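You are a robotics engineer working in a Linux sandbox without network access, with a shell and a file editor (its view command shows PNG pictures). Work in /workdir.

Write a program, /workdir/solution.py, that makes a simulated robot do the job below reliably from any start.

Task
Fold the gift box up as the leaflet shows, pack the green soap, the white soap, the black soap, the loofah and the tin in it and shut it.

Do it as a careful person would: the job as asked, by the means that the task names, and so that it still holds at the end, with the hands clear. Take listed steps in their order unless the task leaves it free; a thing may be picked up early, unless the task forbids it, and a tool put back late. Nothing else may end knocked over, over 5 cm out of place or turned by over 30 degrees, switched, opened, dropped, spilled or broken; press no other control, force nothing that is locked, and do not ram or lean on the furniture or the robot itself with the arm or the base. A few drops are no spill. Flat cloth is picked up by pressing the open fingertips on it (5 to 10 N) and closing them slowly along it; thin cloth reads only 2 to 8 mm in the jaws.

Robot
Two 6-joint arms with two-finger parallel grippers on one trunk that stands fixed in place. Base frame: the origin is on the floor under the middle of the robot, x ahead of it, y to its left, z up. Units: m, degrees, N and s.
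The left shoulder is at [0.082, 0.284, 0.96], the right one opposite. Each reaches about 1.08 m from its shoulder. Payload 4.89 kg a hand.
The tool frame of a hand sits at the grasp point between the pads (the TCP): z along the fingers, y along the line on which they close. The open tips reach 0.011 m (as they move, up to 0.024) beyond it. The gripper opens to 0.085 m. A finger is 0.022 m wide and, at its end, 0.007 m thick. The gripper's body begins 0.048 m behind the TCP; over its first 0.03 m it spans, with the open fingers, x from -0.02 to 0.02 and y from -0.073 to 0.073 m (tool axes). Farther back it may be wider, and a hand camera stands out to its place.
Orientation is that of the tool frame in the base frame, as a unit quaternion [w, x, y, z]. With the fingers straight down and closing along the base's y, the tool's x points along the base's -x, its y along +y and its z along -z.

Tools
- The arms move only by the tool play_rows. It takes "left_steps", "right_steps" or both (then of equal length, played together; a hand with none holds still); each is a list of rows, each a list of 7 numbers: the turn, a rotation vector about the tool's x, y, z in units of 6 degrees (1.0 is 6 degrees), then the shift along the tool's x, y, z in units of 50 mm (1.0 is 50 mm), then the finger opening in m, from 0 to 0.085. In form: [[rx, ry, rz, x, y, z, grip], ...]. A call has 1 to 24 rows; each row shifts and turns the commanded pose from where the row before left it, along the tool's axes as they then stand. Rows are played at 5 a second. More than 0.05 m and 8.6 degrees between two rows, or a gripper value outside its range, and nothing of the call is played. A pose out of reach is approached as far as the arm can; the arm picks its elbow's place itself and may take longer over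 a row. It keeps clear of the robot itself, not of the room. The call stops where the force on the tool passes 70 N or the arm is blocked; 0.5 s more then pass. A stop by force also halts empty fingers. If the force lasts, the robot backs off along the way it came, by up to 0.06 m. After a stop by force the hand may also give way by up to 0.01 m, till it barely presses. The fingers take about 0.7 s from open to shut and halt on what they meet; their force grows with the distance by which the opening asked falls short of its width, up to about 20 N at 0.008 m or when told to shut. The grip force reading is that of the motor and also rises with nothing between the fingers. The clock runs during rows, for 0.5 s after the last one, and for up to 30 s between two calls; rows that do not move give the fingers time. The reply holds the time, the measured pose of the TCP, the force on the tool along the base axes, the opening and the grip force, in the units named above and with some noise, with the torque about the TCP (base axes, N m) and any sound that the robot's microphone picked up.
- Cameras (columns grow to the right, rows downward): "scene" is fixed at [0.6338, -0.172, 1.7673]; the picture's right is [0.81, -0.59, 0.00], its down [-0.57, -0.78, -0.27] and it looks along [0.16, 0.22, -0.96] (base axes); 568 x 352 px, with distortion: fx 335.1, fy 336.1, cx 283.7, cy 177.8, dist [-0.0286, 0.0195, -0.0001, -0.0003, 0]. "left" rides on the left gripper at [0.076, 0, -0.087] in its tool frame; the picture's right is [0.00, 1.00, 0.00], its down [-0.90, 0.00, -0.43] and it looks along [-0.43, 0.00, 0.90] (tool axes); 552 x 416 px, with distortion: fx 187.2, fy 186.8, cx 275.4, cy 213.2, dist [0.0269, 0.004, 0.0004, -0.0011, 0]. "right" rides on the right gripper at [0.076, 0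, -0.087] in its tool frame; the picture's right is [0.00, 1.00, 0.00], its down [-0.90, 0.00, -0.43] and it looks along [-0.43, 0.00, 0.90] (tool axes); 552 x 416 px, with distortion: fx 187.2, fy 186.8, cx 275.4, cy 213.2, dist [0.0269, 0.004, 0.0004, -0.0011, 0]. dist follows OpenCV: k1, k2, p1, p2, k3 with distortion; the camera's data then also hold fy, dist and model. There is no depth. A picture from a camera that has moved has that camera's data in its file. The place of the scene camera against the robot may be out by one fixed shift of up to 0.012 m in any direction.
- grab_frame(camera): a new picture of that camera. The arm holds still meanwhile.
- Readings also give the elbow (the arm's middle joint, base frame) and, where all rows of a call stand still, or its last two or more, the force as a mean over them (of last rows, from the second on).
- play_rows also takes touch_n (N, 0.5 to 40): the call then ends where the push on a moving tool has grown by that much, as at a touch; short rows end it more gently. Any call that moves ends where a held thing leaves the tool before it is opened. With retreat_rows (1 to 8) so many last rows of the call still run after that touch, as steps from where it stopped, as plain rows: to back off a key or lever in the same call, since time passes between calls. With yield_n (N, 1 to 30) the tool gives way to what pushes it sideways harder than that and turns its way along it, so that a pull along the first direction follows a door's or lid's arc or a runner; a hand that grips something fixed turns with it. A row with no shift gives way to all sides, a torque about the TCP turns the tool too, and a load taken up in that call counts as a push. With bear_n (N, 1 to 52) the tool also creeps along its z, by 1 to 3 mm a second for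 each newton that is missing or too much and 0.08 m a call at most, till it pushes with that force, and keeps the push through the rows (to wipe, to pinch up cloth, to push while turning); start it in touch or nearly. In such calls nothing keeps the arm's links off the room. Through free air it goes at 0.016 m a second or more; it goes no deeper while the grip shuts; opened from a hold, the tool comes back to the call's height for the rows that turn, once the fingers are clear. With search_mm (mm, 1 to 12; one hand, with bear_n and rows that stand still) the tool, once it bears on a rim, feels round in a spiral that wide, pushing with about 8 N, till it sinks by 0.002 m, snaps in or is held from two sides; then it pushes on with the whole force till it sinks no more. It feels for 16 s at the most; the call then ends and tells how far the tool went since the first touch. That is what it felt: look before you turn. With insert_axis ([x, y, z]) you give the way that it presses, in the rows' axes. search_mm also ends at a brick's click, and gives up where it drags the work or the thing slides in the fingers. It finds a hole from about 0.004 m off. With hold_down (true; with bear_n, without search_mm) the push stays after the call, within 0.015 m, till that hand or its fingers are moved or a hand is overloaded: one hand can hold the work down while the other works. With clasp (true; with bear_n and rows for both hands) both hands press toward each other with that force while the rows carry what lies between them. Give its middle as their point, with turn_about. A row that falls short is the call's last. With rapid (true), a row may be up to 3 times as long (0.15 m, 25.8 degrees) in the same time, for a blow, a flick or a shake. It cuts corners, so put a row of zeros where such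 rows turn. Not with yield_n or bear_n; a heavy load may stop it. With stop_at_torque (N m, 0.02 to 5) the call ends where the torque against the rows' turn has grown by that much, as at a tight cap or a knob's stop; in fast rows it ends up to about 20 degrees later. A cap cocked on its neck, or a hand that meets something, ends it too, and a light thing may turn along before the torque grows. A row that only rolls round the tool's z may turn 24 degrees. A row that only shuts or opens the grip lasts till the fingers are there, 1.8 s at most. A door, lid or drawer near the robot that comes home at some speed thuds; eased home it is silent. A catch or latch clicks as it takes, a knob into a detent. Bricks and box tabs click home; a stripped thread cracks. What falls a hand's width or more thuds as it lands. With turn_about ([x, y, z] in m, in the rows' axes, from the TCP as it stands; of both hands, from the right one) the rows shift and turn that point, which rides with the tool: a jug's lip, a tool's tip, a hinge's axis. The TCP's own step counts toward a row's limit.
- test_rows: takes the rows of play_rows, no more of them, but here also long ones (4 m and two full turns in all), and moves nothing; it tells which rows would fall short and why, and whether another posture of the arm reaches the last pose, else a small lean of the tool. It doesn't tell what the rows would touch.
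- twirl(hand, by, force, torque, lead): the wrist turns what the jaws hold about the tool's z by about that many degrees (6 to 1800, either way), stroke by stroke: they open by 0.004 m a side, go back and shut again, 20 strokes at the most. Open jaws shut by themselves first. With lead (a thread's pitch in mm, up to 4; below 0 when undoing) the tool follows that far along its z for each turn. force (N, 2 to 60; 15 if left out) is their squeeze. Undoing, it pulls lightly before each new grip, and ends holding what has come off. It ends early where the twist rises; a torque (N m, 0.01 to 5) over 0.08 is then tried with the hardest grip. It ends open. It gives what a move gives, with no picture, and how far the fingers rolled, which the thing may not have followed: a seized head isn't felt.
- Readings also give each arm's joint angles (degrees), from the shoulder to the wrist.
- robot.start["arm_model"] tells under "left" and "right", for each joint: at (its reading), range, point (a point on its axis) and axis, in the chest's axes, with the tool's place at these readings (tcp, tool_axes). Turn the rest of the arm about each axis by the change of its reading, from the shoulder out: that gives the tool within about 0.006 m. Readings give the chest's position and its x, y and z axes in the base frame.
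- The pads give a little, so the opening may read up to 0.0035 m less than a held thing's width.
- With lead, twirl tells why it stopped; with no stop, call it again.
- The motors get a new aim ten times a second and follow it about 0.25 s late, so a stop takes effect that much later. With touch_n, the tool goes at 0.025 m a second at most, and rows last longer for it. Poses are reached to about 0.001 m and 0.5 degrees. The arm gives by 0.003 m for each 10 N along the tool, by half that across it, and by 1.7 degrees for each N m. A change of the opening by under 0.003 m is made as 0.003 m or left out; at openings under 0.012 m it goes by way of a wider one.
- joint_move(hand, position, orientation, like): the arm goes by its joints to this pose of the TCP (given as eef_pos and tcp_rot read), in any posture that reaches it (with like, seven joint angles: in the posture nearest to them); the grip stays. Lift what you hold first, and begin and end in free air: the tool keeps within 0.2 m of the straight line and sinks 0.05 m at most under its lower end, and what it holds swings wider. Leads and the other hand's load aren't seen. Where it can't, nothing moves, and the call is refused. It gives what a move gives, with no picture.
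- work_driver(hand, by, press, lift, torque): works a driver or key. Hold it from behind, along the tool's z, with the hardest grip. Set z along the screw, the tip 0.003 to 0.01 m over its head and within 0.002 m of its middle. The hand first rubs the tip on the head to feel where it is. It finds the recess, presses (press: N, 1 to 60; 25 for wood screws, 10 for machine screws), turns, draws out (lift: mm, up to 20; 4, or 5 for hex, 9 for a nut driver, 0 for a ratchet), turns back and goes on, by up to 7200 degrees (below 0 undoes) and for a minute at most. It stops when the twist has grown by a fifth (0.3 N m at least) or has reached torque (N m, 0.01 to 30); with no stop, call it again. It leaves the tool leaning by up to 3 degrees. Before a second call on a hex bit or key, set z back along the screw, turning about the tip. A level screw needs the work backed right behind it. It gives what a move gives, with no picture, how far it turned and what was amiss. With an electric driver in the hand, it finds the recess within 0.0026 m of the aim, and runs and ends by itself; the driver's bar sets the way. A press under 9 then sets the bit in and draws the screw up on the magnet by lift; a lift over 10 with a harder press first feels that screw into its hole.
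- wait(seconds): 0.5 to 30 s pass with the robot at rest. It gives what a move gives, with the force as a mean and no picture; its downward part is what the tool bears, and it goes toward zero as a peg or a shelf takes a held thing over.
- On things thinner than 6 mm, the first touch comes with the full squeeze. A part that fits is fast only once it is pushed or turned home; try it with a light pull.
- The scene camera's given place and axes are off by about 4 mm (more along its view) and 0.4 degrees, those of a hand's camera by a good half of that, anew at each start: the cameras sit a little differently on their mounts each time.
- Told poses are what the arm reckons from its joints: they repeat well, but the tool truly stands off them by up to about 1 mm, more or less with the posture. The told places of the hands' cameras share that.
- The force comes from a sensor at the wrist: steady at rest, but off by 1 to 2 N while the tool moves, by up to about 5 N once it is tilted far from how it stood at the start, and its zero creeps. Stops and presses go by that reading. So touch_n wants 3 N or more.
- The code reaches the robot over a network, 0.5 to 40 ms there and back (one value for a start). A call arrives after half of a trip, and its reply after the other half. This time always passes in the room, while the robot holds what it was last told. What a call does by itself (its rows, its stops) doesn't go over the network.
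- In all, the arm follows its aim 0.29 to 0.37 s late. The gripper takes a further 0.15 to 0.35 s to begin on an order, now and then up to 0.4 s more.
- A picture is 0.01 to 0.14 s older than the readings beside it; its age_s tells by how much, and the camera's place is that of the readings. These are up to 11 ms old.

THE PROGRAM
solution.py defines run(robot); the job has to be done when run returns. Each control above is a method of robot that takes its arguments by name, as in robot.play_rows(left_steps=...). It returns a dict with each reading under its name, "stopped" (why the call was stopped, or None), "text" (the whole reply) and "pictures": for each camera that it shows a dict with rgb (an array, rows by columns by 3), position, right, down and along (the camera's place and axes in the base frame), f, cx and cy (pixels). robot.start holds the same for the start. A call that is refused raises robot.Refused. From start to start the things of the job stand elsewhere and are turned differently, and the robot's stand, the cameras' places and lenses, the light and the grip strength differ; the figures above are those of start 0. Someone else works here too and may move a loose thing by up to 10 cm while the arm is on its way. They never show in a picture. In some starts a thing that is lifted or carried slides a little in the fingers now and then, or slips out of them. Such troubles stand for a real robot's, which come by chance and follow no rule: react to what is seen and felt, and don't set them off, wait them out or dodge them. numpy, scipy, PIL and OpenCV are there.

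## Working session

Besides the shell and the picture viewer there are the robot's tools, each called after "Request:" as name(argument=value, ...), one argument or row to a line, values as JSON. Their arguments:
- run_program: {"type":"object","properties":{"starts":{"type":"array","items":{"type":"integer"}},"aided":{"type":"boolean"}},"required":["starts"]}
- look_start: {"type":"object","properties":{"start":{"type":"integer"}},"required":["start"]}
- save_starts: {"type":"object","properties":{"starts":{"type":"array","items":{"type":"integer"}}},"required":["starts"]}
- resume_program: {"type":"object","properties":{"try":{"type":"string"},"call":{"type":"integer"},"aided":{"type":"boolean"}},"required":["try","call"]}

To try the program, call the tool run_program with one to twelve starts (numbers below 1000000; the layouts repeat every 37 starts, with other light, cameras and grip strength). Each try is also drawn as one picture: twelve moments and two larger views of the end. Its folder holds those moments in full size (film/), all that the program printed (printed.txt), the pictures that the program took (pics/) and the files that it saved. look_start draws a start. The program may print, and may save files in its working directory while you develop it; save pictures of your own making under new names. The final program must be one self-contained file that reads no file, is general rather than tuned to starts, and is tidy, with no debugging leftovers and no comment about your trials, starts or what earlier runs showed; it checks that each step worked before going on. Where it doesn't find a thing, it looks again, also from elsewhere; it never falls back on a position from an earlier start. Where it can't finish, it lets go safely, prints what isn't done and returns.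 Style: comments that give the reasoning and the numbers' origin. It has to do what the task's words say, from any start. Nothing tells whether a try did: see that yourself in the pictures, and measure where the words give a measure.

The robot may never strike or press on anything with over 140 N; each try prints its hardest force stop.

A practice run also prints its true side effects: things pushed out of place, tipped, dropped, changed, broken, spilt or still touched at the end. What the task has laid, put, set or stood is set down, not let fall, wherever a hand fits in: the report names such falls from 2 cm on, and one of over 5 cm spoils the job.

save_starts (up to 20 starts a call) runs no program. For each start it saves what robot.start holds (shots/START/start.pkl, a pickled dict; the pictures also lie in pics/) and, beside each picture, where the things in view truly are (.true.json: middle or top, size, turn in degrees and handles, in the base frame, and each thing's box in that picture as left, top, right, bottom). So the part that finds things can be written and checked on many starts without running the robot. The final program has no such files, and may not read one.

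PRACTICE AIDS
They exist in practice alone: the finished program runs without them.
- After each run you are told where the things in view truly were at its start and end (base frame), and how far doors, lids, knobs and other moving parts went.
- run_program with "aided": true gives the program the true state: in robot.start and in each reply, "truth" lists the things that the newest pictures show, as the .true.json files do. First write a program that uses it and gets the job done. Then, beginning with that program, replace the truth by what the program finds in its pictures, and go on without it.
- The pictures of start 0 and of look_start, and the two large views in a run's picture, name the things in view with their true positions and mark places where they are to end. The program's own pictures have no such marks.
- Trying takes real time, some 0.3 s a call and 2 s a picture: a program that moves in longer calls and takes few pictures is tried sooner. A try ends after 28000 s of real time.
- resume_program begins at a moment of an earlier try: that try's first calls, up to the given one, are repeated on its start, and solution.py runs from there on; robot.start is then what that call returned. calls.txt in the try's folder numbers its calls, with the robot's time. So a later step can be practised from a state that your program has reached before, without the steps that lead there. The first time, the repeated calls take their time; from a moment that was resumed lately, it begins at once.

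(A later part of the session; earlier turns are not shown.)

```bash
cd /workdir; cat > tab.py <<'E'
import json,glob,pickle
names=set()
for s in range(37):
    T={}
    for f in glob.glob(f'shots/{s}/pics/*.true.json'):
        for t in json.load(open(f))['things']:
            T[t['name']]=t
    names|=set(T)
    d=pickle.load(open(f'shots/{s}/start.pkl','rb'))
    b=T['gift box']
    g=T.get('goods board',{'centre':[0,0],'yaw':0})
    print(s,b['centre'],b['size'],b['yaw'],'gs',T['green soap']['centre'],T['green soap']['yaw'],'ch',d['chest position'][2],T['green soap']['size'],T['tin']['size'][0],T['loofah']['size'][0], d['left_eef_pos'],d['right_eef_pos'])
    if s in (0,1,2):
        for t in T.values(): print('    ',{k:v for k,v in t.items() if k!='box'})
print(names)
E
python3 tab.py
```

```text
0 [0.791, -0.045, 0.741] [0.193, 0.143, 0.003] 175.0 gs [0.744, 0.23, 0.758] -80.0 ch 0.9601 [0.056, 0.04, 0.018] 0.039 0.046 [0.5358, 0.3608, 1.0127] [0.543, -0.1389, 1.0887]
     {'name': 'gift box', 'centre': [0.791, -0.045, 0.741], 'size': [0.193, 0.143, 0.003], 'yaw': 175.0, 'tilt': 0, 'foot_top_z': [0.74, 0.743]}
     {'name': 'green soap', 'centre': [0.744, 0.23, 0.758], 'size': [0.056, 0.04, 0.018], 'yaw': -80.0, 'tilt': 0, 'foot_top_z': [0.749, 0.767]}
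     {'name': 'gift box inside', 'top': [0.791, -0.047, 0.743], 'size': [0.166, 0.106], 'yaw': 175.0}
     {'name': 'white soap', 'centre': [0.831, 0.239, 0.758], 'size': [0.056, 0.04, 0.018], 'yaw': -91.0, 'tilt': 0, 'foot_top_z': [0.749, 0.767]}
     {'name': 'black soap', 'centre': [0.919, 0.248, 0.758], 'size': [0.056, 0.04, 0.018], 'yaw': -79.0, 'tilt': 0, 'foot_top_z': [0.749, 0.767]}
     {'name': 'loofah', 'centre': [0.873, 0.326, 0.758], 'size': [0.046, 0.046, 0.019], 'yaw': -84.0, 'tilt': 0, 'foot_top_z': [0.749, 0.768]}
     {'name': 'tin', 'centre': [0.773, 0.317, 0.758], 'size': [0.039, 0.039, 0.018], 'yaw': -84.0, 'tilt': 0, 'foot_top_z': [0.749, 0.767]}
     {'name': 'gift box right back ear', 'centre': [0.664, -0.127, 0.741], 'handles': [[0.666, -0.147, 0.741]], 'moves': 'turns', 'axis': [-1.0, 0.1, 0.0], 'pivot': [0.665, -0.102, 0.741], 'now': 0.0, 'shut_open': [90.0, 0.0]}
     {'name': 'gift box right lid wing', 'centre': [0.665, -0.22, 0.741], 'handles': [[0.652, -0.229, 0.741]], 'moves': 'turns', 'axis': [0.1, 1.0, 0.0], 'pivot': [0.682, -0.219, 0.741], 'now': 0.0, 'shut_open': [90.0, 0.0]}
     {'name': 'gift box right side', 'centre': [0.672, -0.034, 0.741], 'moves': 'turns', 'axis': [0.1, 1.0, 0.0], 'pivot': [0.695, -0.036, 0.741], 'now': 0.0, 'shut_open': [90.0, 0.0]}
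     {'name': 'goods board', 'centre': [0.827, 0.277, 0.744], 'size': [0.17, 0.26, 0.009], 'yaw': -84.0, 'tilt': 0, 'foot_top_z': [0.74, 0.749]}
     {'name': 'gift box back wall', 'centre': [0.782, -0.139, 0.741], 'moves': 'turns', 'axis': [-1.0, 0.1, 0.0], 'pivot': [0.784, -0.117, 0.741], 'now': -0.0, 'shut_open': [90.0, 0.0]}
     {'name': 'gift box right front ear', 'centre': [0.682, 0.062, 0.741], 'handles': [[0.688, 0.084, 0.741]], 'moves': 'turns', 'axis': [1.0, -0.1, 0.0], 'pivot': [0.678, 0.034, 0.741], 'now': -0.0, 'shut_open': [90.0, 0.0]}
     {'name': 'gift box lid', 'centre': [0.774, -0.228, 0.741], 'moves': 'turns', 'axis': [-1.0, 0.1, 0.0], 'pivot': [0.78, -0.161, 0.741], 'now': 0.0, 'shut_open': [90.0, 0.0]}
     {'name': 'gift box lid flap', 'centre': [0.766, -0.312, 0.741], 'handles': [[0.765, -0.323, 0.741]], 'moves': 'turns', 'axis': [-1.0, 0.1, 0.0], 'pivot': [0.767, -0.294, 0.741], 'now': 0.0, 'shut_open': [90.0, 0.0]}
1 [0.804, -0.039, 0.741] [0.193, 0.143, 0.003] -173.0 gs [0.758, 0.295, 0.758] -105.0 ch 0.9601 [0.056, 0.04, 0.018] 0.039 0.046 [0.4481, 0.3359, 1.0052] [0.5536, -0.088, 1.0067]
     {'name': 'gift box', 'centre': [0.804, -0.039, 0.741], 'size': [0.193, 0.143, 0.003], 'yaw': -173.0, 'tilt': 0, 'foot_top_z': [0.74, 0.743]}
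     {'name': 'green soap', 'centre': [0.758, 0.295, 0.758], 'size': [0.056, 0.04, 0.018], 'yaw': -105.0, 'tilt': 0, 'foot_top_z': [0.749, 0.767]}
     {'name': 'gift box inside', 'top': [0.805, -0.041, 0.743], 'size': [0.166, 0.106], 'yaw': -173.0}
     {'name': 'white soap', 'centre': [0.841, 0.267, 0.758], 'size': [0.056, 0.04, 0.018], 'yaw': -116.0, 'tilt': 0, 'foot_top_z': [0.749, 0.767]}
     {'name': 'black soap', 'centre': [0.924, 0.239, 0.758], 'size': [0.056, 0.04, 0.018], 'yaw': -104.0, 'tilt': 0, 'foot_top_z': [0.749, 0.767]}
     {'name': 'loofah', 'centre': [0.915, 0.329, 0.758], 'size': [0.046, 0.046, 0.019], 'yaw': -109.0, 'tilt': 0, 'foot_top_z': [0.749, 0.768]}
     {'name': 'tin', 'centre': [0.82, 0.362, 0.758], 'size': [0.039, 0.039, 0.018], 'yaw': -109.0, 'tilt': 0, 'foot_top_z': [0.749, 0.767]}
     {'name': 'gift box right side', 'centre': [0.686, -0.053, 0.741], 'moves': 'turns', 'axis': [-0.11, 0.99, 0.0], 'pivot': [0.708, -0.05, 0.741], 'now': 0.0, 'shut_open': [90.0, 0.0]}
     {'name': 'gift box right back ear', 'centre': [0.697, -0.146, 0.741], 'handles': [[0.703, -0.164, 0.741]], 'moves': 'turns', 'axis': [-0.99, -0.11, 0.0], 'pivot': [0.693, -0.121, 0.741], 'now': 0.0, 'shut_open': [90.0, 0.0]}
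     {'name': 'gift box right front ear', 'centre': [0.675, 0.043, 0.741], 'handles': [[0.677, 0.066, 0.741]], 'moves': 'turns', 'axis': [0.99, 0.11, 0.0], 'pivot': [0.678, 0.015, 0.741], 'now': -0.0, 'shut_open': [90.0, 0.0]}
     {'name': 'gift box right lid wing', 'centre': [0.717, -0.237, 0.741], 'handles': [[0.707, -0.248, 0.741]], 'moves': 'turns', 'axis': [-0.11, 0.99, 0.0], 'pivot': [0.734, -0.232, 0.741], 'now': 0.0, 'shut_open': [90.0, 0.0]}
     {'name': 'gift box back wall', 'centre': [0.815, -0.133, 0.741], 'moves': 'turns', 'axis': [-0.99, -0.11, 0.0], 'pivot': [0.813, -0.11, 0.741], 'now': -0.0, 'shut_open': [90.0, 0.0]}
     {'name': 'gift box front wall', 'centre': [0.793, 0.054, 0.741], 'moves': 'turns', 'axis': [0.99, 0.11, 0.0], 'pivot': [0.796, 0.032, 0.741], 'now': -0.0, 'shut_open': [90.0, 0.0]}
     {'name': 'gift box wall top', 'centre': [0.791, 0.08, 0.741], 'moves': 'turns', 'axis': [0.99, 0.11, 0.0], 'pivot': [0.791, 0.077, 0.741], 'now': -0.0, 'shut_open': [90.0, 0.0]}
     {'name': 'gift box lid', 'centre': [0.825, -0.221, 0.741], 'moves': 'turns', 'axis': [-0.99, -0.11, 0.0], 'pivot': [0.818, -0.155, 0.741], 'now': 0.0, 'shut_open': [90.0, 0.0]}
     {'name': 'gift box inner wall', 'centre': [0.788, 0.105, 0.741], 'handles': [[0.786, 0.119, 0.741]], 'moves': 'turns', 'axis': [0.99, 0.11, 0.0], 'pivot': [0.79, 0.083, 0.741], 'now': 0.0, 'shut_open': [90.0, 0.0]}
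2 [0.8, -0.06, 0.741] [0.193, 0.143, 0.003] 155.0 gs [0.721, 0.265, 0.758] -87.0 ch 0.9602 [0.056, 0.04, 0.018] 0.039 0.046 [0.5057, 0.3611, 1.0693] [0.5443, -0.1304, 1.0688]
     {'name': 'gift box', 'centre': [0.8, -0.06, 0.741], 'size': [0.193, 0.143, 0.003], 'yaw': 155.0, 'tilt': 0, 'foot_top_z': [0.74, 0.743]}
     {'name': 'green soap', 'centre': [0.721, 0.265, 0.758], 'size': [0.056, 0.04, 0.018], 'yaw': -87.0, 'tilt': 0, 'foot_top_z': [0.749, 0.767]}
     {'name': 'gift box inside', 'top': [0.8, -0.061, 0.743], 'size': [0.166, 0.106], 'yaw': 155.0}
     {'name': 'white soap', 'centre': [0.809, 0.262, 0.758], 'size': [0.056, 0.04, 0.018], 'yaw': -98.0, 'tilt': 0, 'foot_top_z': [0.749, 0.767]}
     {'name': 'black soap', 'centre': [0.897, 0.26, 0.758], 'size': [0.056, 0.04, 0.018], 'yaw': -86.0, 'tilt': 0, 'foot_top_z': [0.749, 0.767]}
     {'name': 'loofah', 'centre': [0.861, 0.344, 0.758], 'size': [0.046, 0.046, 0.019], 'yaw': -91.0, 'tilt': 0, 'foot_top_z': [0.749, 0.768]}
     {'name': 'tin', 'centre': [0.761, 0.347, 0.758], 'size': [0.039, 0.039, 0.018], 'yaw': -91.0, 'tilt': 0, 'foot_top_z': [0.749, 0.767]}
     {'name': 'gift box right lid wing', 'centre': [0.623, -0.183, 0.741], 'handles': [[0.608, -0.187, 0.741]], 'moves': 'turns', 'axis': [0.42, 0.91, 0.0], 'pivot': [0.64, -0.187, 0.741], 'now': 0.0, 'shut_open': [90.0, 0.0]}
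     {'name': 'gift box right back ear', 'centre': [0.653, -0.095, 0.741], 'handles': [[0.649, -0.114, 0.741]], 'moves': 'turns', 'axis': [-0.91, 0.42, 0.0], 'pivot': [0.663, -0.071, 0.741], 'now': 0.0, 'shut_open': [90.0, 0.0]}
     {'name': 'gift box right side', 'centre': [0.692, -0.01, 0.741], 'moves': 'turns', 'axis': [0.42, 0.91, 0.0], 'pivot': [0.713, -0.019, 0.741], 'now': 0.0, 'shut_open': [90.0, 0.0]}
     {'name': 'gift box lid', 'centre': [0.723, -0.226, 0.741], 'moves': 'turns', 'axis': [-0.91, 0.42, 0.0], 'pivot': [0.751, -0.166, 0.741], 'now': 0.0, 'shut_open': [90.0, 0.0]}
     {'name': 'gift box back wall', 'centre': [0.761, -0.145, 0.741], 'moves': 'turns', 'axis': [-0.91, 0.42, 0.0], 'pivot': [0.77, -0.125, 0.741], 'now': -0.0, 'shut_open': [90.0, 0.0]}
     {'name': 'gift box lid flap', 'centre': [0.687, -0.303, 0.741], 'handles': [[0.683, -0.312, 0.741]], 'moves': 'turns', 'axis': [-0.91, 0.42, 0.0], 'pivot': [0.695, -0.286, 0.741], 'now': 0.0, 'shut_open': [90.0, 0.0]}
     {'name': 'gift box right front ear', 'centre': [0.733, 0.078, 0.741], 'handles': [[0.747, 0.096, 0.741]], 'moves': 'turns', 'axis': [0.91, -0.42, 0.0], 'pivot': [0.721, 0.053, 0.741], 'now': -0.0, 'shut_open': [90.0, 0.0]}
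     {'name': 'goods board', 'centre': [0.81, 0.3, 0.744], 'size': [0.17, 0.26, 0.009], 'yaw': -91.0, 'tilt': 0, 'foot_top_z': [0.74, 0.749]}
3 [0.795, -0.026, 0.741] [0.193, 0.143, 0.003] 178.0 gs [0.724, 0.234, 0.758] -73.0 ch 0.9601 [0.056, 0.04, 0.018] 0.039 0.046 [0.4543, 0.3279, 1.0377] [0.5536, -0.0815, 1.037]
4 [0.791, -0.031, 0.741] [0.193, 0.143, 0.003] 152.0 gs [0.741, 0.231, 0.758] -73.0 ch 0.9599 [0.056, 0.04, 0.018] 0.039 0.046 [0.4804, 0.3788, 1.073] [0.5566, -0.0647, 1.0107]
5 [0.784, -0.036, 0.741] [0.193, 0.143, 0.003] -154.0 gs [0.717, 0.247, 0.758] -91.0 ch 0.96 [0.056, 0.04, 0.018] 0.039 0.046 [0.6811, 0.3952, 1.0096] [0.5502, -0.1069, 1.0886]
6 [0.797, -0.005, 0.741] [0.193, 0.143, 0.003] 174.0 gs [0.755, 0.24, 0.758] -84.0 ch 0.9601 [0.056, 0.04, 0.018] 0.039 0.046 [0.4718, 0.3027, 1.0046] [0.5416, -0.1426, 1.0883]
7 [0.784, -0.012, 0.741] [0.193, 0.143, 0.003] -153.0 gs [0.763, 0.256, 0.758] -91.0 ch 0.9601 [0.056, 0.04, 0.018] 0.039 0.046 [0.4911, 0.3985, 1.0394] [0.5545, -0.0806, 1.0813]
8 [0.811, -0.054, 0.741] [0.193, 0.143, 0.003] 173.0 gs [0.738, 0.26, 0.758] -88.0 ch 0.9598 [0.056, 0.04, 0.018] 0.039 0.046 [0.5291, 0.3049, 1.022] [0.5879, -0.092, 1.0029]
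9 [0.81, -0.06, 0.741] [0.193, 0.143, 0.003] 157.0 gs [0.718, 0.238, 0.758] -79.0 ch 0.9599 [0.056, 0.04, 0.018] 0.039 0.046 [0.673, 0.3943, 1.0146] [0.5447, -0.1329, 1.0611]
10 [0.791, -0.016, 0.741] [0.193, 0.143, 0.003] 161.0 gs [0.731, 0.301, 0.758] -108.0 ch 0.9602 [0.056, 0.04, 0.018] 0.039 0.046 [0.6529, 0.3793, 1.0782] [0.5552, -0.0771, 1.0386]
11 [0.785, -0.012, 0.741] [0.193, 0.143, 0.003] -159.0 gs [0.768, 0.247, 0.758] -86.0 ch 0.9598 [0.056, 0.04, 0.018] 0.039 0.046 [0.4543, 0.3285, 1.0069] [0.5544, -0.0818, 1.0241]
12 [0.783, -0.028, 0.741] [0.193, 0.143, 0.003] 171.0 gs [0.723, 0.24, 0.758] -88.0 ch 0.96 [0.056, 0.04, 0.018] 0.039 0.046 [0.606, 0.4177, 1.0735] [0.5507, -0.1033, 1.0409]
13 [0.814, -0.025, 0.741] [0.193, 0.143, 0.003] -178.0 gs [0.738, 0.286, 0.758] -99.0 ch 0.96 [0.056, 0.04, 0.018] 0.039 0.046 [0.5318, 0.361, 0.9977] [0.5503, -0.1062, 1.0751]
14 [0.835, -0.023, 0.741] [0.193, 0.143, 0.003] 163.0 gs [0.736, 0.225, 0.758] -76.0 ch 0.9598 [0.056, 0.04, 0.018] 0.039 0.046 [0.4424, 0.3441, 1.0175] [0.6047, -0.0734, 1.021]
15 [0.837, -0.023, 0.741] [0.193, 0.143, 0.003] 179.0 gs [0.745, 0.27, 0.758] -96.0 ch 0.9599 [0.056, 0.04, 0.018] 0.039 0.046 [0.4397, 0.3472, 1.0815] [0.5482, -0.1187, 1.0283]
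16 [0.805, 0.001, 0.741] [0.193, 0.143, 0.003] -176.0 gs [0.731, 0.274, 0.758] -85.0 ch 0.9599 [0.056, 0.04, 0.018] 0.039 0.046 [0.5997, 0.377, 1.0214] [0.5559, -0.0723, 1.0777]
17 [0.798, -0.043, 0.741] [0.193, 0.143, 0.003] 157.0 gs [0.734, 0.285, 0.758] -92.0 ch 0.9602 [0.056, 0.04, 0.018] 0.039 0.046 [0.6579, 0.3936, 1.0249] [0.5574, -0.0566, 1.0838]
18 [0.844, -0.014, 0.741] [0.193, 0.143, 0.003] 178.0 gs [0.769, 0.252, 0.758] -90.0 ch 0.9601 [0.056, 0.04, 0.018] 0.039 0.046 [0.4511, 0.3317, 1.0079] [0.6082, -0.1008, 1.062]
19 [0.804, -0.018, 0.741] [0.193, 0.143, 0.003] -167.0 gs [0.734, 0.262, 0.758] -80.0 ch 0.96 [0.056, 0.04, 0.018] 0.039 0.046 [0.4372, 0.3511, 1.0803] [0.6345, -0.1303, 1.0473]
20 [0.813, -0.036, 0.741] [0.193, 0.143, 0.003] -179.0 gs [0.751, 0.275, 0.758] -97.0 ch 0.9599 [0.056, 0.04, 0.018] 0.039 0.046 [0.5302, 0.3835, 0.9906] [0.6036, -0.0812, 1.0519]
21 [0.837, -0.049, 0.741] [0.193, 0.143, 0.003] -178.0 gs [0.751, 0.274, 0.758] -97.0 ch 0.96 [0.056, 0.04, 0.018] 0.039 0.046 [0.4992, 0.4111, 0.9975] [0.5511, -0.1002, 1.0701]
22 [0.83, -0.013, 0.741] [0.193, 0.143, 0.003] 171.0 gs [0.742, 0.248, 0.758] -79.0 ch 0.96 [0.056, 0.04, 0.018] 0.039 0.046 [0.4466, 0.3389, 0.999] [0.5543, -0.0821, 1.0778]
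23 [0.78, -0.039, 0.741] [0.193, 0.143, 0.003] -170.0 gs [0.711, 0.294, 0.758] -100.0 ch 0.9599 [0.056, 0.04, 0.018] 0.039 0.046 [0.5199, 0.3936, 1.0561] [0.5531, -0.0897, 1.0819]
24 [0.819, -0.054, 0.741] [0.193, 0.143, 0.003] 149.0 gs [0.723, 0.275, 0.758] -87.0 ch 0.96 [0.056, 0.04, 0.018] 0.039 0.046 [0.4477, 0.3371, 1.0503] [0.6507, -0.1451, 1.0063]
25 [0.79, -0.007, 0.741] [0.193, 0.143, 0.003] -159.0 gs [0.756, 0.227, 0.758] -77.0 ch 0.96 [0.056, 0.04, 0.018] 0.039 0.046 [0.5104, 0.3037, 1.0316] [0.5508, -0.101, 1.0191]
26 [0.844, -0.024, 0.741] [0.193, 0.143, 0.003] 148.0 gs [0.749, 0.271, 0.758] -99.0 ch 0.96 [0.056, 0.04, 0.018] 0.039 0.046 [0.4449, 0.3401, 1.0712] [0.5426, -0.1419, 1.0612]
27 [0.784, -0.017, 0.741] [0.193, 0.143, 0.003] -165.0 gs [0.703, 0.261, 0.758] -85.0 ch 0.96 [0.056, 0.04, 0.018] 0.039 0.046 [0.5847, 0.4082, 1.0635] [0.5509, -0.1015, 1.0831]
28 [0.827, -0.002, 0.741] [0.193, 0.143, 0.003] 169.0 gs [0.741, 0.241, 0.758] -61.0 ch 0.96 [0.056, 0.04, 0.018] 0.039 0.046 [0.682, 0.4293, 1.0613] [0.5528, -0.0944, 1.0512]
29 [0.841, -0.035, 0.741] [0.193, 0.143, 0.003] -178.0 gs [0.759, 0.264, 0.758] -88.0 ch 0.96 [0.056, 0.04, 0.018] 0.039 0.046 [0.4679, 0.3089, 1.0769] [0.543, -0.1399, 1.0003]
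30 [0.799, -0.022, 0.741] [0.193, 0.143, 0.003] -166.0 gs [0.761, 0.246, 0.758] -91.0 ch 0.96 [0.056, 0.04, 0.018] 0.039 0.046 [0.5892, 0.3503, 1.0098] [0.6377, -0.155, 1.0448]
31 [0.815, -0.054, 0.741] [0.193, 0.143, 0.003] 148.0 gs [0.745, 0.289, 0.758] -101.0 ch 0.9598 [0.056, 0.04, 0.018] 0.039 0.046 [0.4431, 0.3427, 1.077] [0.5522, -0.0951, 1.0282]
32 [0.81, -0.064, 0.741] [0.193, 0.143, 0.003] 175.0 gs [0.763, 0.27, 0.758] -91.0 ch 0.96 [0.056, 0.04, 0.018] 0.039 0.046 [0.4816, 0.3606, 1.0382] [0.5884, -0.1025, 0.9998]
33 [0.797, -0.054, 0.741] [0.193, 0.143, 0.003] 150.0 gs [0.725, 0.26, 0.758] -98.0 ch 0.96 [0.056, 0.04, 0.018] 0.039 0.046 [0.4889, 0.3712, 1.0441] [0.5418, -0.1439, 1.0888]
34 [0.796, -0.059, 0.741] [0.193, 0.143, 0.003] 173.0 gs [0.703, 0.268, 0.758] -82.0 ch 0.9599 [0.056, 0.04, 0.018] 0.039 0.046 [0.5195, 0.3788, 1.023] [0.5568, -0.0618, 1.0277]
35 [0.826, -0.019, 0.741] [0.193, 0.143, 0.003] -177.0 gs [0.722, 0.229, 0.758] -74.0 ch 0.96 [0.056, 0.04, 0.018] 0.039 0.046 [0.4674, 0.3881, 1.0375] [0.5543, -0.0823, 1.0487]
36 [0.812, -0.025, 0.741] [0.193, 0.143, 0.003] 178.0 gs [0.737, 0.238, 0.758] -86.0 ch 0.96 [0.056, 0.04, 0.018] 0.039 0.046 [0.5969, 0.3984, 0.99] [0.5516, -0.1001, 1.0568]
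{'gift box lid flap', 'gift box right back ear', 'gift box wall top', 'loofah', 'gift box left back ear', 'green soap', 'tin', 'gift box inner wall', 'gift box right side', 'gift box lid', 'gift box back wall', 'gift box', 'gift box left lid wing', 'goods board', 'gift box inside', 'black soap', 'gift box front wall', 'gift box right front ear', 'white soap', 'gift box right lid wing', 'gift box left front ear'}
```

```bash
cd /workdir; cat > cam.py <<'E'
import numpy as np, cv2, json, pickle
def ray(c,uv):
    K=np.array([[c['f'],0,c['cx']],[0,c.get('fy',c['f']),c['cy']],[0,0,1.]])
    p=cv2.undistortPoints(np.array(uv,float).reshape(-1,1,2),K,np.array(c['dist'],float)).reshape(-1,2)
    R=np.array([c['right'],c['down'],c['along']]).T
    return (R@np.c_[p,np.ones(len(p))].T).T
def onz(c,uv,z):
    d=ray(c,uv); o=np.array(c['position']); return o+d*((z-o[2])/d[:,2])[:,None]
def proj(c,P):
    R=np.array([c['right'],c['down'],c['along']])
    q=(np.array(P,float).reshape(-1,3)-c['position'])@R.T
    x,y=q[:,0]/q[:,2],q[:,1]/q[:,2]; k1,k2,p1,p2,k3=c['dist']; r=x*x+y*y; g=1+k1*r+k2*r*r+k3*r**3
    return np.c_[c['f']*(x*g+2*p1*x*y+p2*(r+2*x*x))+c['cx'], c['fy']*(y*g+p1*(r+2*y*y)+2*p2*x*y)+c['cy']]
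E
python3 -c "
from cam import *
d=pickle.load(open('shots/0/start.pkl','rb'))
c=d['pictures']['scene']; print(c.keys())
print(onz(c,np.array([[958,385],[1270,632],[472,268],[1030,1056],[1423,1056],[1704,800],[1100,0]])/3,.74))
for z in (.9,.95,1.0,1.02): print(z,onz(c,np.array([[1093,148],[1500,440]])/3,z))
"
```

```text
dict_keys(['position', 'right', 'down', 'along', 'f', 'cx', 'cy', 'fy', 'dist', 'model', 'age_s', 'rgb'])
[[ 0.99770239  0.128334    0.74      ]
 [ 1.09183829 -0.2808391   0.74      ]
 [ 0.63428348  0.5722058   0.74      ]
 [ 0.64104983 -0.4464248   0.74      ]
 [ 0.93830155 -0.66383925  0.74      ]
 [ 1.32981346 -0.66282132  0.74      ]
 [ 1.46212972  0.43795658  0.74      ]]
0.9 [[ 1.20945657  0.2064485   0.9       ]
 [ 1.31618067 -0.25698048  0.9       ]]
0.95 [[ 1.17626987  0.18463088  0.95      ]
 [ 1.2768413  -0.25208134  0.95      ]]
1.0 [[ 1.14308317  0.16281326  1.        ]
 [ 1.23750194 -0.2471822   1.        ]]
1.02 [[ 1.12980848  0.15408621  1.02      ]
 [ 1.22176619 -0.24522255  1.02      ]]
```

```bash
cd /workdir; cat > solution.py <<'E'
import numpy as np, json, inspect
from scipy.spatial.transform import Rotation as Rot
def quatR(q): return Rot.from_quat([q[1],q[2],q[3],q[0]]).as_matrix()
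DOWN=np.array([[-1,0,0],[0,1,0],[0,0,-1.]])
def Rz(a): return Rot.from_euler('z',a,degrees=True).as_matrix()
def Ry(a): return Rot.from_euler('y',a,degrees=True).as_matrix()
def Rx(a): return Rot.from_euler('x',a,degrees=True).as_matrix()
class B:
    def __init__(s,robot):
        s.r=robot; s.last=dict(robot.start); s.g={'left':.085,'right':.085}
    def pose(s,h): return np.array(s.last[h+'_eef_pos']),quatR(s.last[h+'_tcp_rot'])
    def move(s,h,p,R,g=None,**k):
        p0,R0=s.pose(h); p=np.array(p,float)
        if g is not None: s.g[h]=g
        rv=Rot.from_matrix(R0.T@R).as_rotvec()
        n=int(max(1,np.ceil(np.linalg.norm(p-p0)/.045),np.ceil(np.degrees(np.linalg.norm(rv))/8)))
        rows=[]
        for i in range(n):
            Ri=R0@Rot.from_rotvec(rv*i/n).as_matrix()
            rows.append([*(np.degrees(rv)/6/n),*(Ri.T@(p-p0)/n/.05),s.g[h]])
        for i in range(0,n,24):
            o=s.r.play_rows(**{h+'_steps':rows[i:i+24]},**k); s.last.update(o)
        p1,R1=s.pose(h)
        print(h,'err',np.round(p1-p,4),np.round(np.degrees(Rot.from_matrix(R.T@R1).as_rotvec()),2),o['stopped'],o['time_s'],list(o['pictures']))
        return o
def run(robot):
    print([a for a in dir(robot) if not a.startswith('_')])
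    b=B(robot)
    o=b.move('right',[.78,-.10,.86],DOWN)
    print(o['text']); print({k:v for k,v in o.items() if k not in('text','pictures')})
    o=robot.grab_frame(camera='right'); print(o['text'])
    for y in (0.05,-.1,-.25):
        b.move('right',[.82,y,.82],DOWN); robot.grab_frame(camera='right')
    b.move('right',[.82,-.1,.95],DOWN)
    # leaflet
    e1=np.array([.094,-.409,0])/.42; e2=np.array([.1455,.034,.26])/.3; n=np.cross(e1,e2)
    O=np.array([.9977,.1283,.74])
    z=-n
    yy=-e1; xx=np.cross(yy,z)
    R=np.c_[xx,yy,z]
    print(R)
    for (u,v) in ((.21,.19),(.06,.23),(.16,.23),(.26,.23),(.36,.23),(.36,.15),(.26,.15),(.16,.15),(.06,.15)):
        P=O+u*e1+v*e2
        dist=.2 if u==.21 else .125
        camp=P+n*dist
        b.move('right',camp-R@np.array([.076,0,-.087]),R,.085); robot.grab_frame(camera='right')
E
```

```text
(no output)
```

Request:
run_program(
  starts=[0],
  aided=true,
)

```text
start 0: the program ran to its end; ended at 18 s after 27 calls; force stops 0; side effects: none; picture: runs/003_start0/film.png
truly, at the start (base frame, m): gift box middle [0.791, -0.045, 0.741], turned 175.0 degrees; green soap middle [0.744, 0.23, 0.758], turned -80.0 degrees; gift box inside top [0.791, -0.047, 0.743], turned 175.0 degrees; white soap middle [0.831, 0.239, 0.758], turned -91.0 degrees; black soap middle [0.919, 0.248, 0.758], turned -79.0 degrees; loofah middle [0.873, 0.326, 0.758], turned -84.0 degrees; tin middle [0.773, 0.317, 0.758], turned -84.0 degrees; gift box right back ear middle [0.664, -0.127, 0.741], turned to 0.0 degrees (shut 90.0, open 0.0); gift box right lid wing middle [0.665, -0.22, 0.741], turned to 0.0 degrees (shut 90.0, open 0.0); gift box right side middle [0.672, -0.034, 0.741], turned to 0.0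 degrees (shut 90.0, open 0.0); goods board middle [0.827, 0.277, 0.744], turned -84.0 degrees; gift box back wall middle [0.782, -0.139, 0.741], turned to -0.0 degrees (shut 90.0, open 0.0); gift box right front ear middle [0.682, 0.062, 0.741], turned to -0.0 degrees (shut 90.0, open 0.0); gift box lid middle [0.774, -0.228, 0.741], turned to 0.0 degrees (shut 90.0, open 0.0); gift box lid flap middle [0.766, -0.312, 0.741], turned to 0.0 degrees (shut 90.0, open 0.0)
truly, at the end (base frame, m): gift box middle [0.791, -0.045, 0.741], turned 175.0 degrees; green soap middle [0.744, 0.23, 0.758], turned -80.0 degrees; gift box inside top [0.791, -0.047, 0.743], turned 175.0 degrees; white soap middle [0.831, 0.239, 0.758], turned -91.0 degrees; black soap middle [0.919, 0.248, 0.758], turned -79.0 degrees; loofah middle [0.873, 0.326, 0.758], turned -84.0 degrees; tin middle [0.773, 0.317, 0.758], turned -84.0 degrees; gift box leaflet middle [1.124, -0.052, 0.873], turned -78.0 degrees; gift box left side middle [0.91, -0.057, 0.741], turned to 0.0 degrees (shut 90.0, open 0.0); gift box left back ear middle [0.901, -0.15, 0.741], turned to 0.0 degrees (shut 90.0, open 0.0); gift box left front ear middle [0.919, 0.04, 0.741], turned to -0.0 degrees (shut 90.0, open 0.0); gift box left lid wing middle [0.882, -0.241, 0.741], turned to 0.0 degrees (shut 90.0, open 0.0); goods board middle [0.827, 0.277, 0.744], turned -84.0 degrees; gift box back wall middle [0.782, -0.139, 0.741], turned to -0.0 degrees (shut 90.0, open 0.0); gift box front wall middle [0.8, 0.048, 0.741], turned to -0.0 degrees (shut 90.0, open 0.0); gift box wall top middle [0.802, 0.074, 0.741], turned to -0.0 degrees (shut 90.0, open 0.0)
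truly, parts that move: gift box right back ear turns from 90 (shut) to 0 (open) degrees: 0 at the start, 0 to 0 on the way, 0 at the end; gift box right lid wing turns from 90 (shut) to 0 (open) degrees: 0 at the start, 0 to 0 on the way, 0 at the end; gift box right side turns from 90 (shut) to 0 (open) degrees: 0 at the start, 0 to 0 on the way, 0 at the end; gift box back wall turns from 90 (shut) to 0 (open) degrees: -0 at the start, -0 to -0 on the way, -0 at the end; gift box right front ear turns from 90 (shut) to 0 (open) degrees: -0 at the start, -0 to -0 on the way, -0 at the end; gift box lid turns from 90 (shut) to 0 (open) degrees: 0 at the start, 0 to 0 on the way, 0 at the end; gift box lid flap turns from 90 (shut) to 0 (open) degrees: 0 at the start, 0 to 0 on the way, 0 at the end; gift box left back ear turns from 90 (shut) to 0 (open) degrees: 0 at the start, 0 to 0 on the way, 0 at the end
, 0.741]], 'moves': 'turns', 'axis': [-1.0, 0.1, 0.0], 'pivot': [0.665, -0.102, 0.741], 'now': 0.0, 'shut_open': [90.0, 0.0]}, {'name': 'gift box right side', 'centre': [0.672, -0.034, 0.741], 'moves': 'turns', 'axis': [0.1, 1.0, 0.0], 'pivot': [0.695, -0.036, 0.741], 'now': 0.0, 'shut_open': [90.0, 0.0]}, {'name': 'gift box lid', 'centre': [0.774, -0.228, 0.741], 'moves': 'turns', 'axis': [-1.0, 0.1, 0.0], 'pivot': [0.78, -0.161, 0.741], 'now': 0.0, 'shut_open': [90.0, 0.0]}, {'name': 'gift box left back ear', 'centre': [0.901, -0.15, 0.741], 'handles': [[0.89, -0.168, 0.741]], 'moves': 'turns', 'axis': [-1.0, 0.1, 0.0], 'pivot': [0.904, -0.125, 0.741], 'now': 0.0, 'shut_open': [90.0, 0.0]}, {'name': 'gift box left side', 'centre': [0.91, -0.057, 0.741], 'moves': 'turns', 'axis': [-0.1, -1.0, 0.0], 'pivot': [0.887, -0.055, 0.741], 'now': 0.0, 'shut_open': [90.0,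 0.0]}, {'name': 'gift box front wall', 'centre': [0.8, 0.048, 0.741], 'moves': 'turns', 'axis': [1.0, -0.1, 0.0], 'pivot': [0.798, 0.026, 0.741], 'now': -0.0, 'shut_open': [90.0, 0.0]}, {'name': 'gift box right lid wing', 'centre': [0.665, -0.22, 0.741], 'handles': [[0.652, -0.229, 0.741]], 'moves': 'turns', 'axis': [0.1, 1.0, 0.0], 'pivot': [0.682, -0.219, 0.741], 'now': 0.0, 'shut_open': [90.0, 0.0]}, {'name': 'gift box left lid wing', 'centre': [0.882, -0.241, 0.741], 'handles': [[0.893, -0.252, 0.741]], 'moves': 'turns', 'axis': [-0.1, -1.0, 0.0], 'pivot': [0.865, -0.237, 0.741], 'now': 0.0, 'shut_open': [90.0, 0.0]}]}
taken
right err [-0.0003  0.0002  0.0001] [0.   0.   0.11] None 3.9 []
right err [0.0014 0.     0.0007] [-0.11 -0.57 -0.46] None 5.3 []
right err [-0.0014 -0.0003  0.0005] [0.11 0.   0.  ] None 6.8 []
right err [ 0.0021  0.0011 -0.0006] [0.11 0.34 0.  ] None 8.4 []
[[-0.48462868 -0.22380952  0.84396825]
 [-0.11138165  0.97380952  0.19396825]
 [-0.86527627 -0.         -0.4976627 ]]
right err [-0.0005 -0.0022  0.    ] [0.06 0.22 0.05] None 10.8 []
right err [-0.0484 -0.162   0.0031] [0.23 0.13 0.09] None 11.7 []
right err [-0.0709 -0.0647  0.0033] [0.08 0.12 0.04] None 12.5 []
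right err [-0.0933  0.0327  0.0033] [0.08 0.12 0.04] None 13.4 []
right err [-0.1138  0.1258  0.0023] [-0.09 -0.33  0.37] None 14.2 []
right err [-0.0675  0.118   0.0625] [-0.09 -0.33  0.37] None 15.1 []
right err [-0.044   0.0187  0.0596] [-0.09 -0.33  0.37] None 15.9 []
right err [-0.0225 -0.0763  0.0579] [-0.09 -0.33  0.37] None 16.8 []
right err [-0.0011 -0.1693  0.0567] [-0.07 -0.43  0.36] None 17.7 []
```

```bash
cd /workdir/runs/003_start0; ls . pics film; cut -c1-600 printed.txt | head -70; cut -c1-300 calls.txt
```

```text
.:
calls.txt
film
film.png
pics
printed.txt
solution.py

film:
00_0s.png
01_0s.png
02_5s.png
03_5s.png
04_5s.png
05_11s.png
06_11s.png
07_16s.png
08_16s.png
09_16s.png
10_18s.png
11_18s.png

pics:
000_left.json
000_left.png
000_right.json
000_right.png
000_scene.json
000_scene.png
002_right.json
002_right.png
004_right.json
004_right.png
007_right.json
007_right.png
009_right.json
009_right.png
013_right.json
013_right.png
015_right.json
015_right.png
017_right.json
017_right.png
019_right.json
019_right.png
021_right.json
021_right.png
023_right.json
023_right.png
026_right.json
026_right.png
028_right.json
028_right.png
030_right.json
030_right.png
['Refused', 'start']
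right err [-0.0006  0.0004 -0.0003] [0.   0.23 0.11] None 2.3 []
time_s: 2.3
left_eef_pos: [0.5356, 0.3609, 1.0128]
left_tcp_rot: [-0.001, 0.001, 1.0, 0.0]
left_contact_force: [-1.0, 0.7, 0.8]
left_moment: [-0.1, -0.14, 0.0]
left_grip_width: 0.0851
left_grasp_force: 0.2
left_joint angles: [-9.2, -1.2, 0.0, 110.6, 109.3, 90.0, -9.3]
left_elbow: [0.052, 0.4122, 1.3851]
right_eef_pos: [0.7794, -0.0996, 0.8597]
right_tcp_rot: [-0.002, 0.001, 1.0, 0.0]
right_contact_force: [-0.8, 0.1, 0.1]
right_moment: [-0.02, -0.12, -0.01]
right_grip_width: 0.0851
right_grasp_force: 0.1
right_joint angles: [14.2, 47.4, 0.0, 64.4, 111.7, 90.0, 14.3]
right_elbow: [0.3621, -0.3371, 1.248]
right joints allow a turn about the tool's z of: [160.0, -190.0]
chest position: [-0.0001, 0.0, 0.9601]
chest axes: [[1.0, 0.0001, 0.0001], [-0.0001, 1.0, 0.0], [-0.0001, 0.0, 1.0]]
{'stopped': None, 'time_s': 2.3, 'left_eef_pos': [0.5356, 0.3609, 1.0128], 'left_tcp_rot': [-0.001, 0.001, 1.0, 0.0], 'left_contact_force': [-1.0, 0.7, 0.8], 'left_moment': [-0.1, -0.14, 0.0], 'left_grip_width': 0.0851, 'left_grasp_force': 0.2, 'left_joint angles': [-9.2, -1.2, 0.0, 110.6, 109.3, 90.0, -9.3], 'left_elbow': [0.052, 0.4122, 1.3851], 'right_eef_pos': [0.7794, -0.0996, 0.8597], 'right_tcp_rot': [-0.002, 0.001, 1.0, 0.0], 'right_contact_force': [-0.8, 0.1, 0.1], 'right_moment': [-0.02, -0.12, -0.01], 'right_grip_width': 0.0851, 'right_grasp_force': 0.1, 'right_joint angles': [14.2,
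taken
right err [-0.0003  0.0002  0.0001] [0.   0.   0.11] None 3.9 []
right err [0.0014 0.     0.0007] [-0.11 -0.57 -0.46] None 5.3 []
right err [-0.0014 -0.0003  0.0005] [0.11 0.   0.  ] None 6.8 []
right err [ 0.0021  0.0011 -0.0006] [0.11 0.34 0.  ] None 8.4 []
[[-0.48462868 -0.22380952  0.84396825]
 [-0.11138165  0.97380952  0.19396825]
 [-0.86527627 -0.         -0.4976627 ]]
right err [-0.0005 -0.0022  0.    ] [0.06 0.22 0.05] None 10.8 []
right err [-0.0484 -0.162   0.0031] [0.23 0.13 0.09] None 11.7 []
right err [-0.0709 -0.0647  0.0033] [0.08 0.12 0.04] None 12.5 []
right err [-0.0933  0.0327  0.0033] [0.08 0.12 0.04] None 13.4 []
right err [-0.1138  0.1258  0.0023] [-0.09 -0.33  0.37] None 14.2 []
right err [-0.0675  0.118   0.0625] [-0.09 -0.33  0.37] None 15.1 []
right err [-0.044   0.0187  0.0596] [-0.09 -0.33  0.37] None 15.9 []
right err [-0.0225 -0.0763  0.0579] [-0.09 -0.33  0.37] None 16.8 []
right err [-0.0011 -0.1693  0.0567] [-0.07 -0.43  0.36] None 17.7 []
1 2.3 s play_rows
2 2.3 s grab_frame
3 3.9 s play_rows
4 3.9 s grab_frame
5 5.3 s play_rows
6 5.3 s grab_frame
7 6.8 s play_rows
8 6.8 s grab_frame
9 8.4 s play_rows
10 10.8 s play_rows
11 10.8 s grab_frame
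12 11.7 s play_rows
13 11.7 s grab_frame
14 12.5 s play_rows
15 12.5 s grab_frame
16 13.4 s play_rows
17 13.4 s grab_frame
18 14.2 s play_rows
19 14.3 s grab_frame
20 15.1 s play_rows
21 15.1 s grab_frame
22 15.9 s play_rows
23 16.0 s grab_frame
24 16.8 s play_rows
25 16.8 s grab_frame
26 17.7 s play_rows
27 17.7 s grab_frame
```

View /workdir/runs/003_start0/film.png

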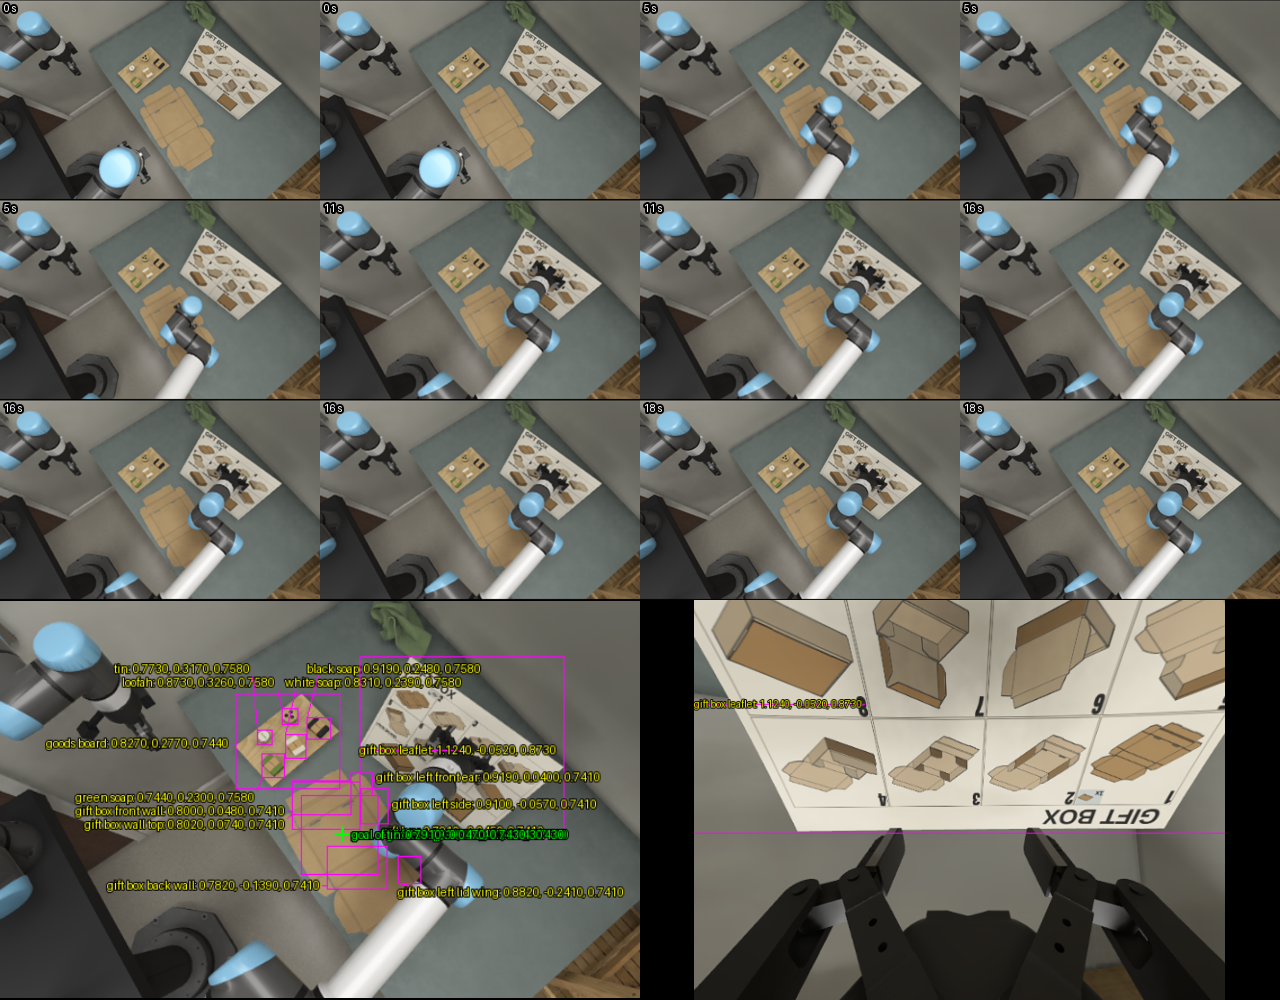

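```bash
cd /workdir; cat > rect.py <<'E'
from cam import *
import sys
from PIL import Image
def load(p):
    c=json.load(open(p+'.json')); c['rgb']=np.array(Image.open(p+'.png').convert('RGB')); return c
def rectify(c,O,e1,e2,w,h,res):
    u,v=np.meshgrid(np.arange(0,w,res),np.arange(0,h,res))
    P=O+u[...,None]*e1+v[...,None]*e2
    q=proj(c,P).reshape(*u.shape,2).astype(np.float32)
    return cv2.remap(c['rgb'],q[...,0],q[...,1],cv2.INTER_CUBIC)
E
python3 -c "
from rect import *
e1=np.array([.094,-.409,0])/.42; e2=np.array([.1455,.034,.26])/.3
O=np.array([.9977,.1283,.74])
c=load('runs/003_start0/pics/013_right')
Image.fromarray(rectify(c,O+e2*.31,e1,-e2,.43,.32,.00025)).save('pics/a.png')
W=Image.new('RGB',(552*2,416*2))
for i,n in enumerate(['002','004','007','009']): W.paste(Image.open(f'runs/003_start0/pics/{n}_right.png'),(552*(i%2),416*(i//2)))
W.resize((552*3,416*3),Image.LANCZOS).save('pics/b.png')
"
```

```text
(no output)
```

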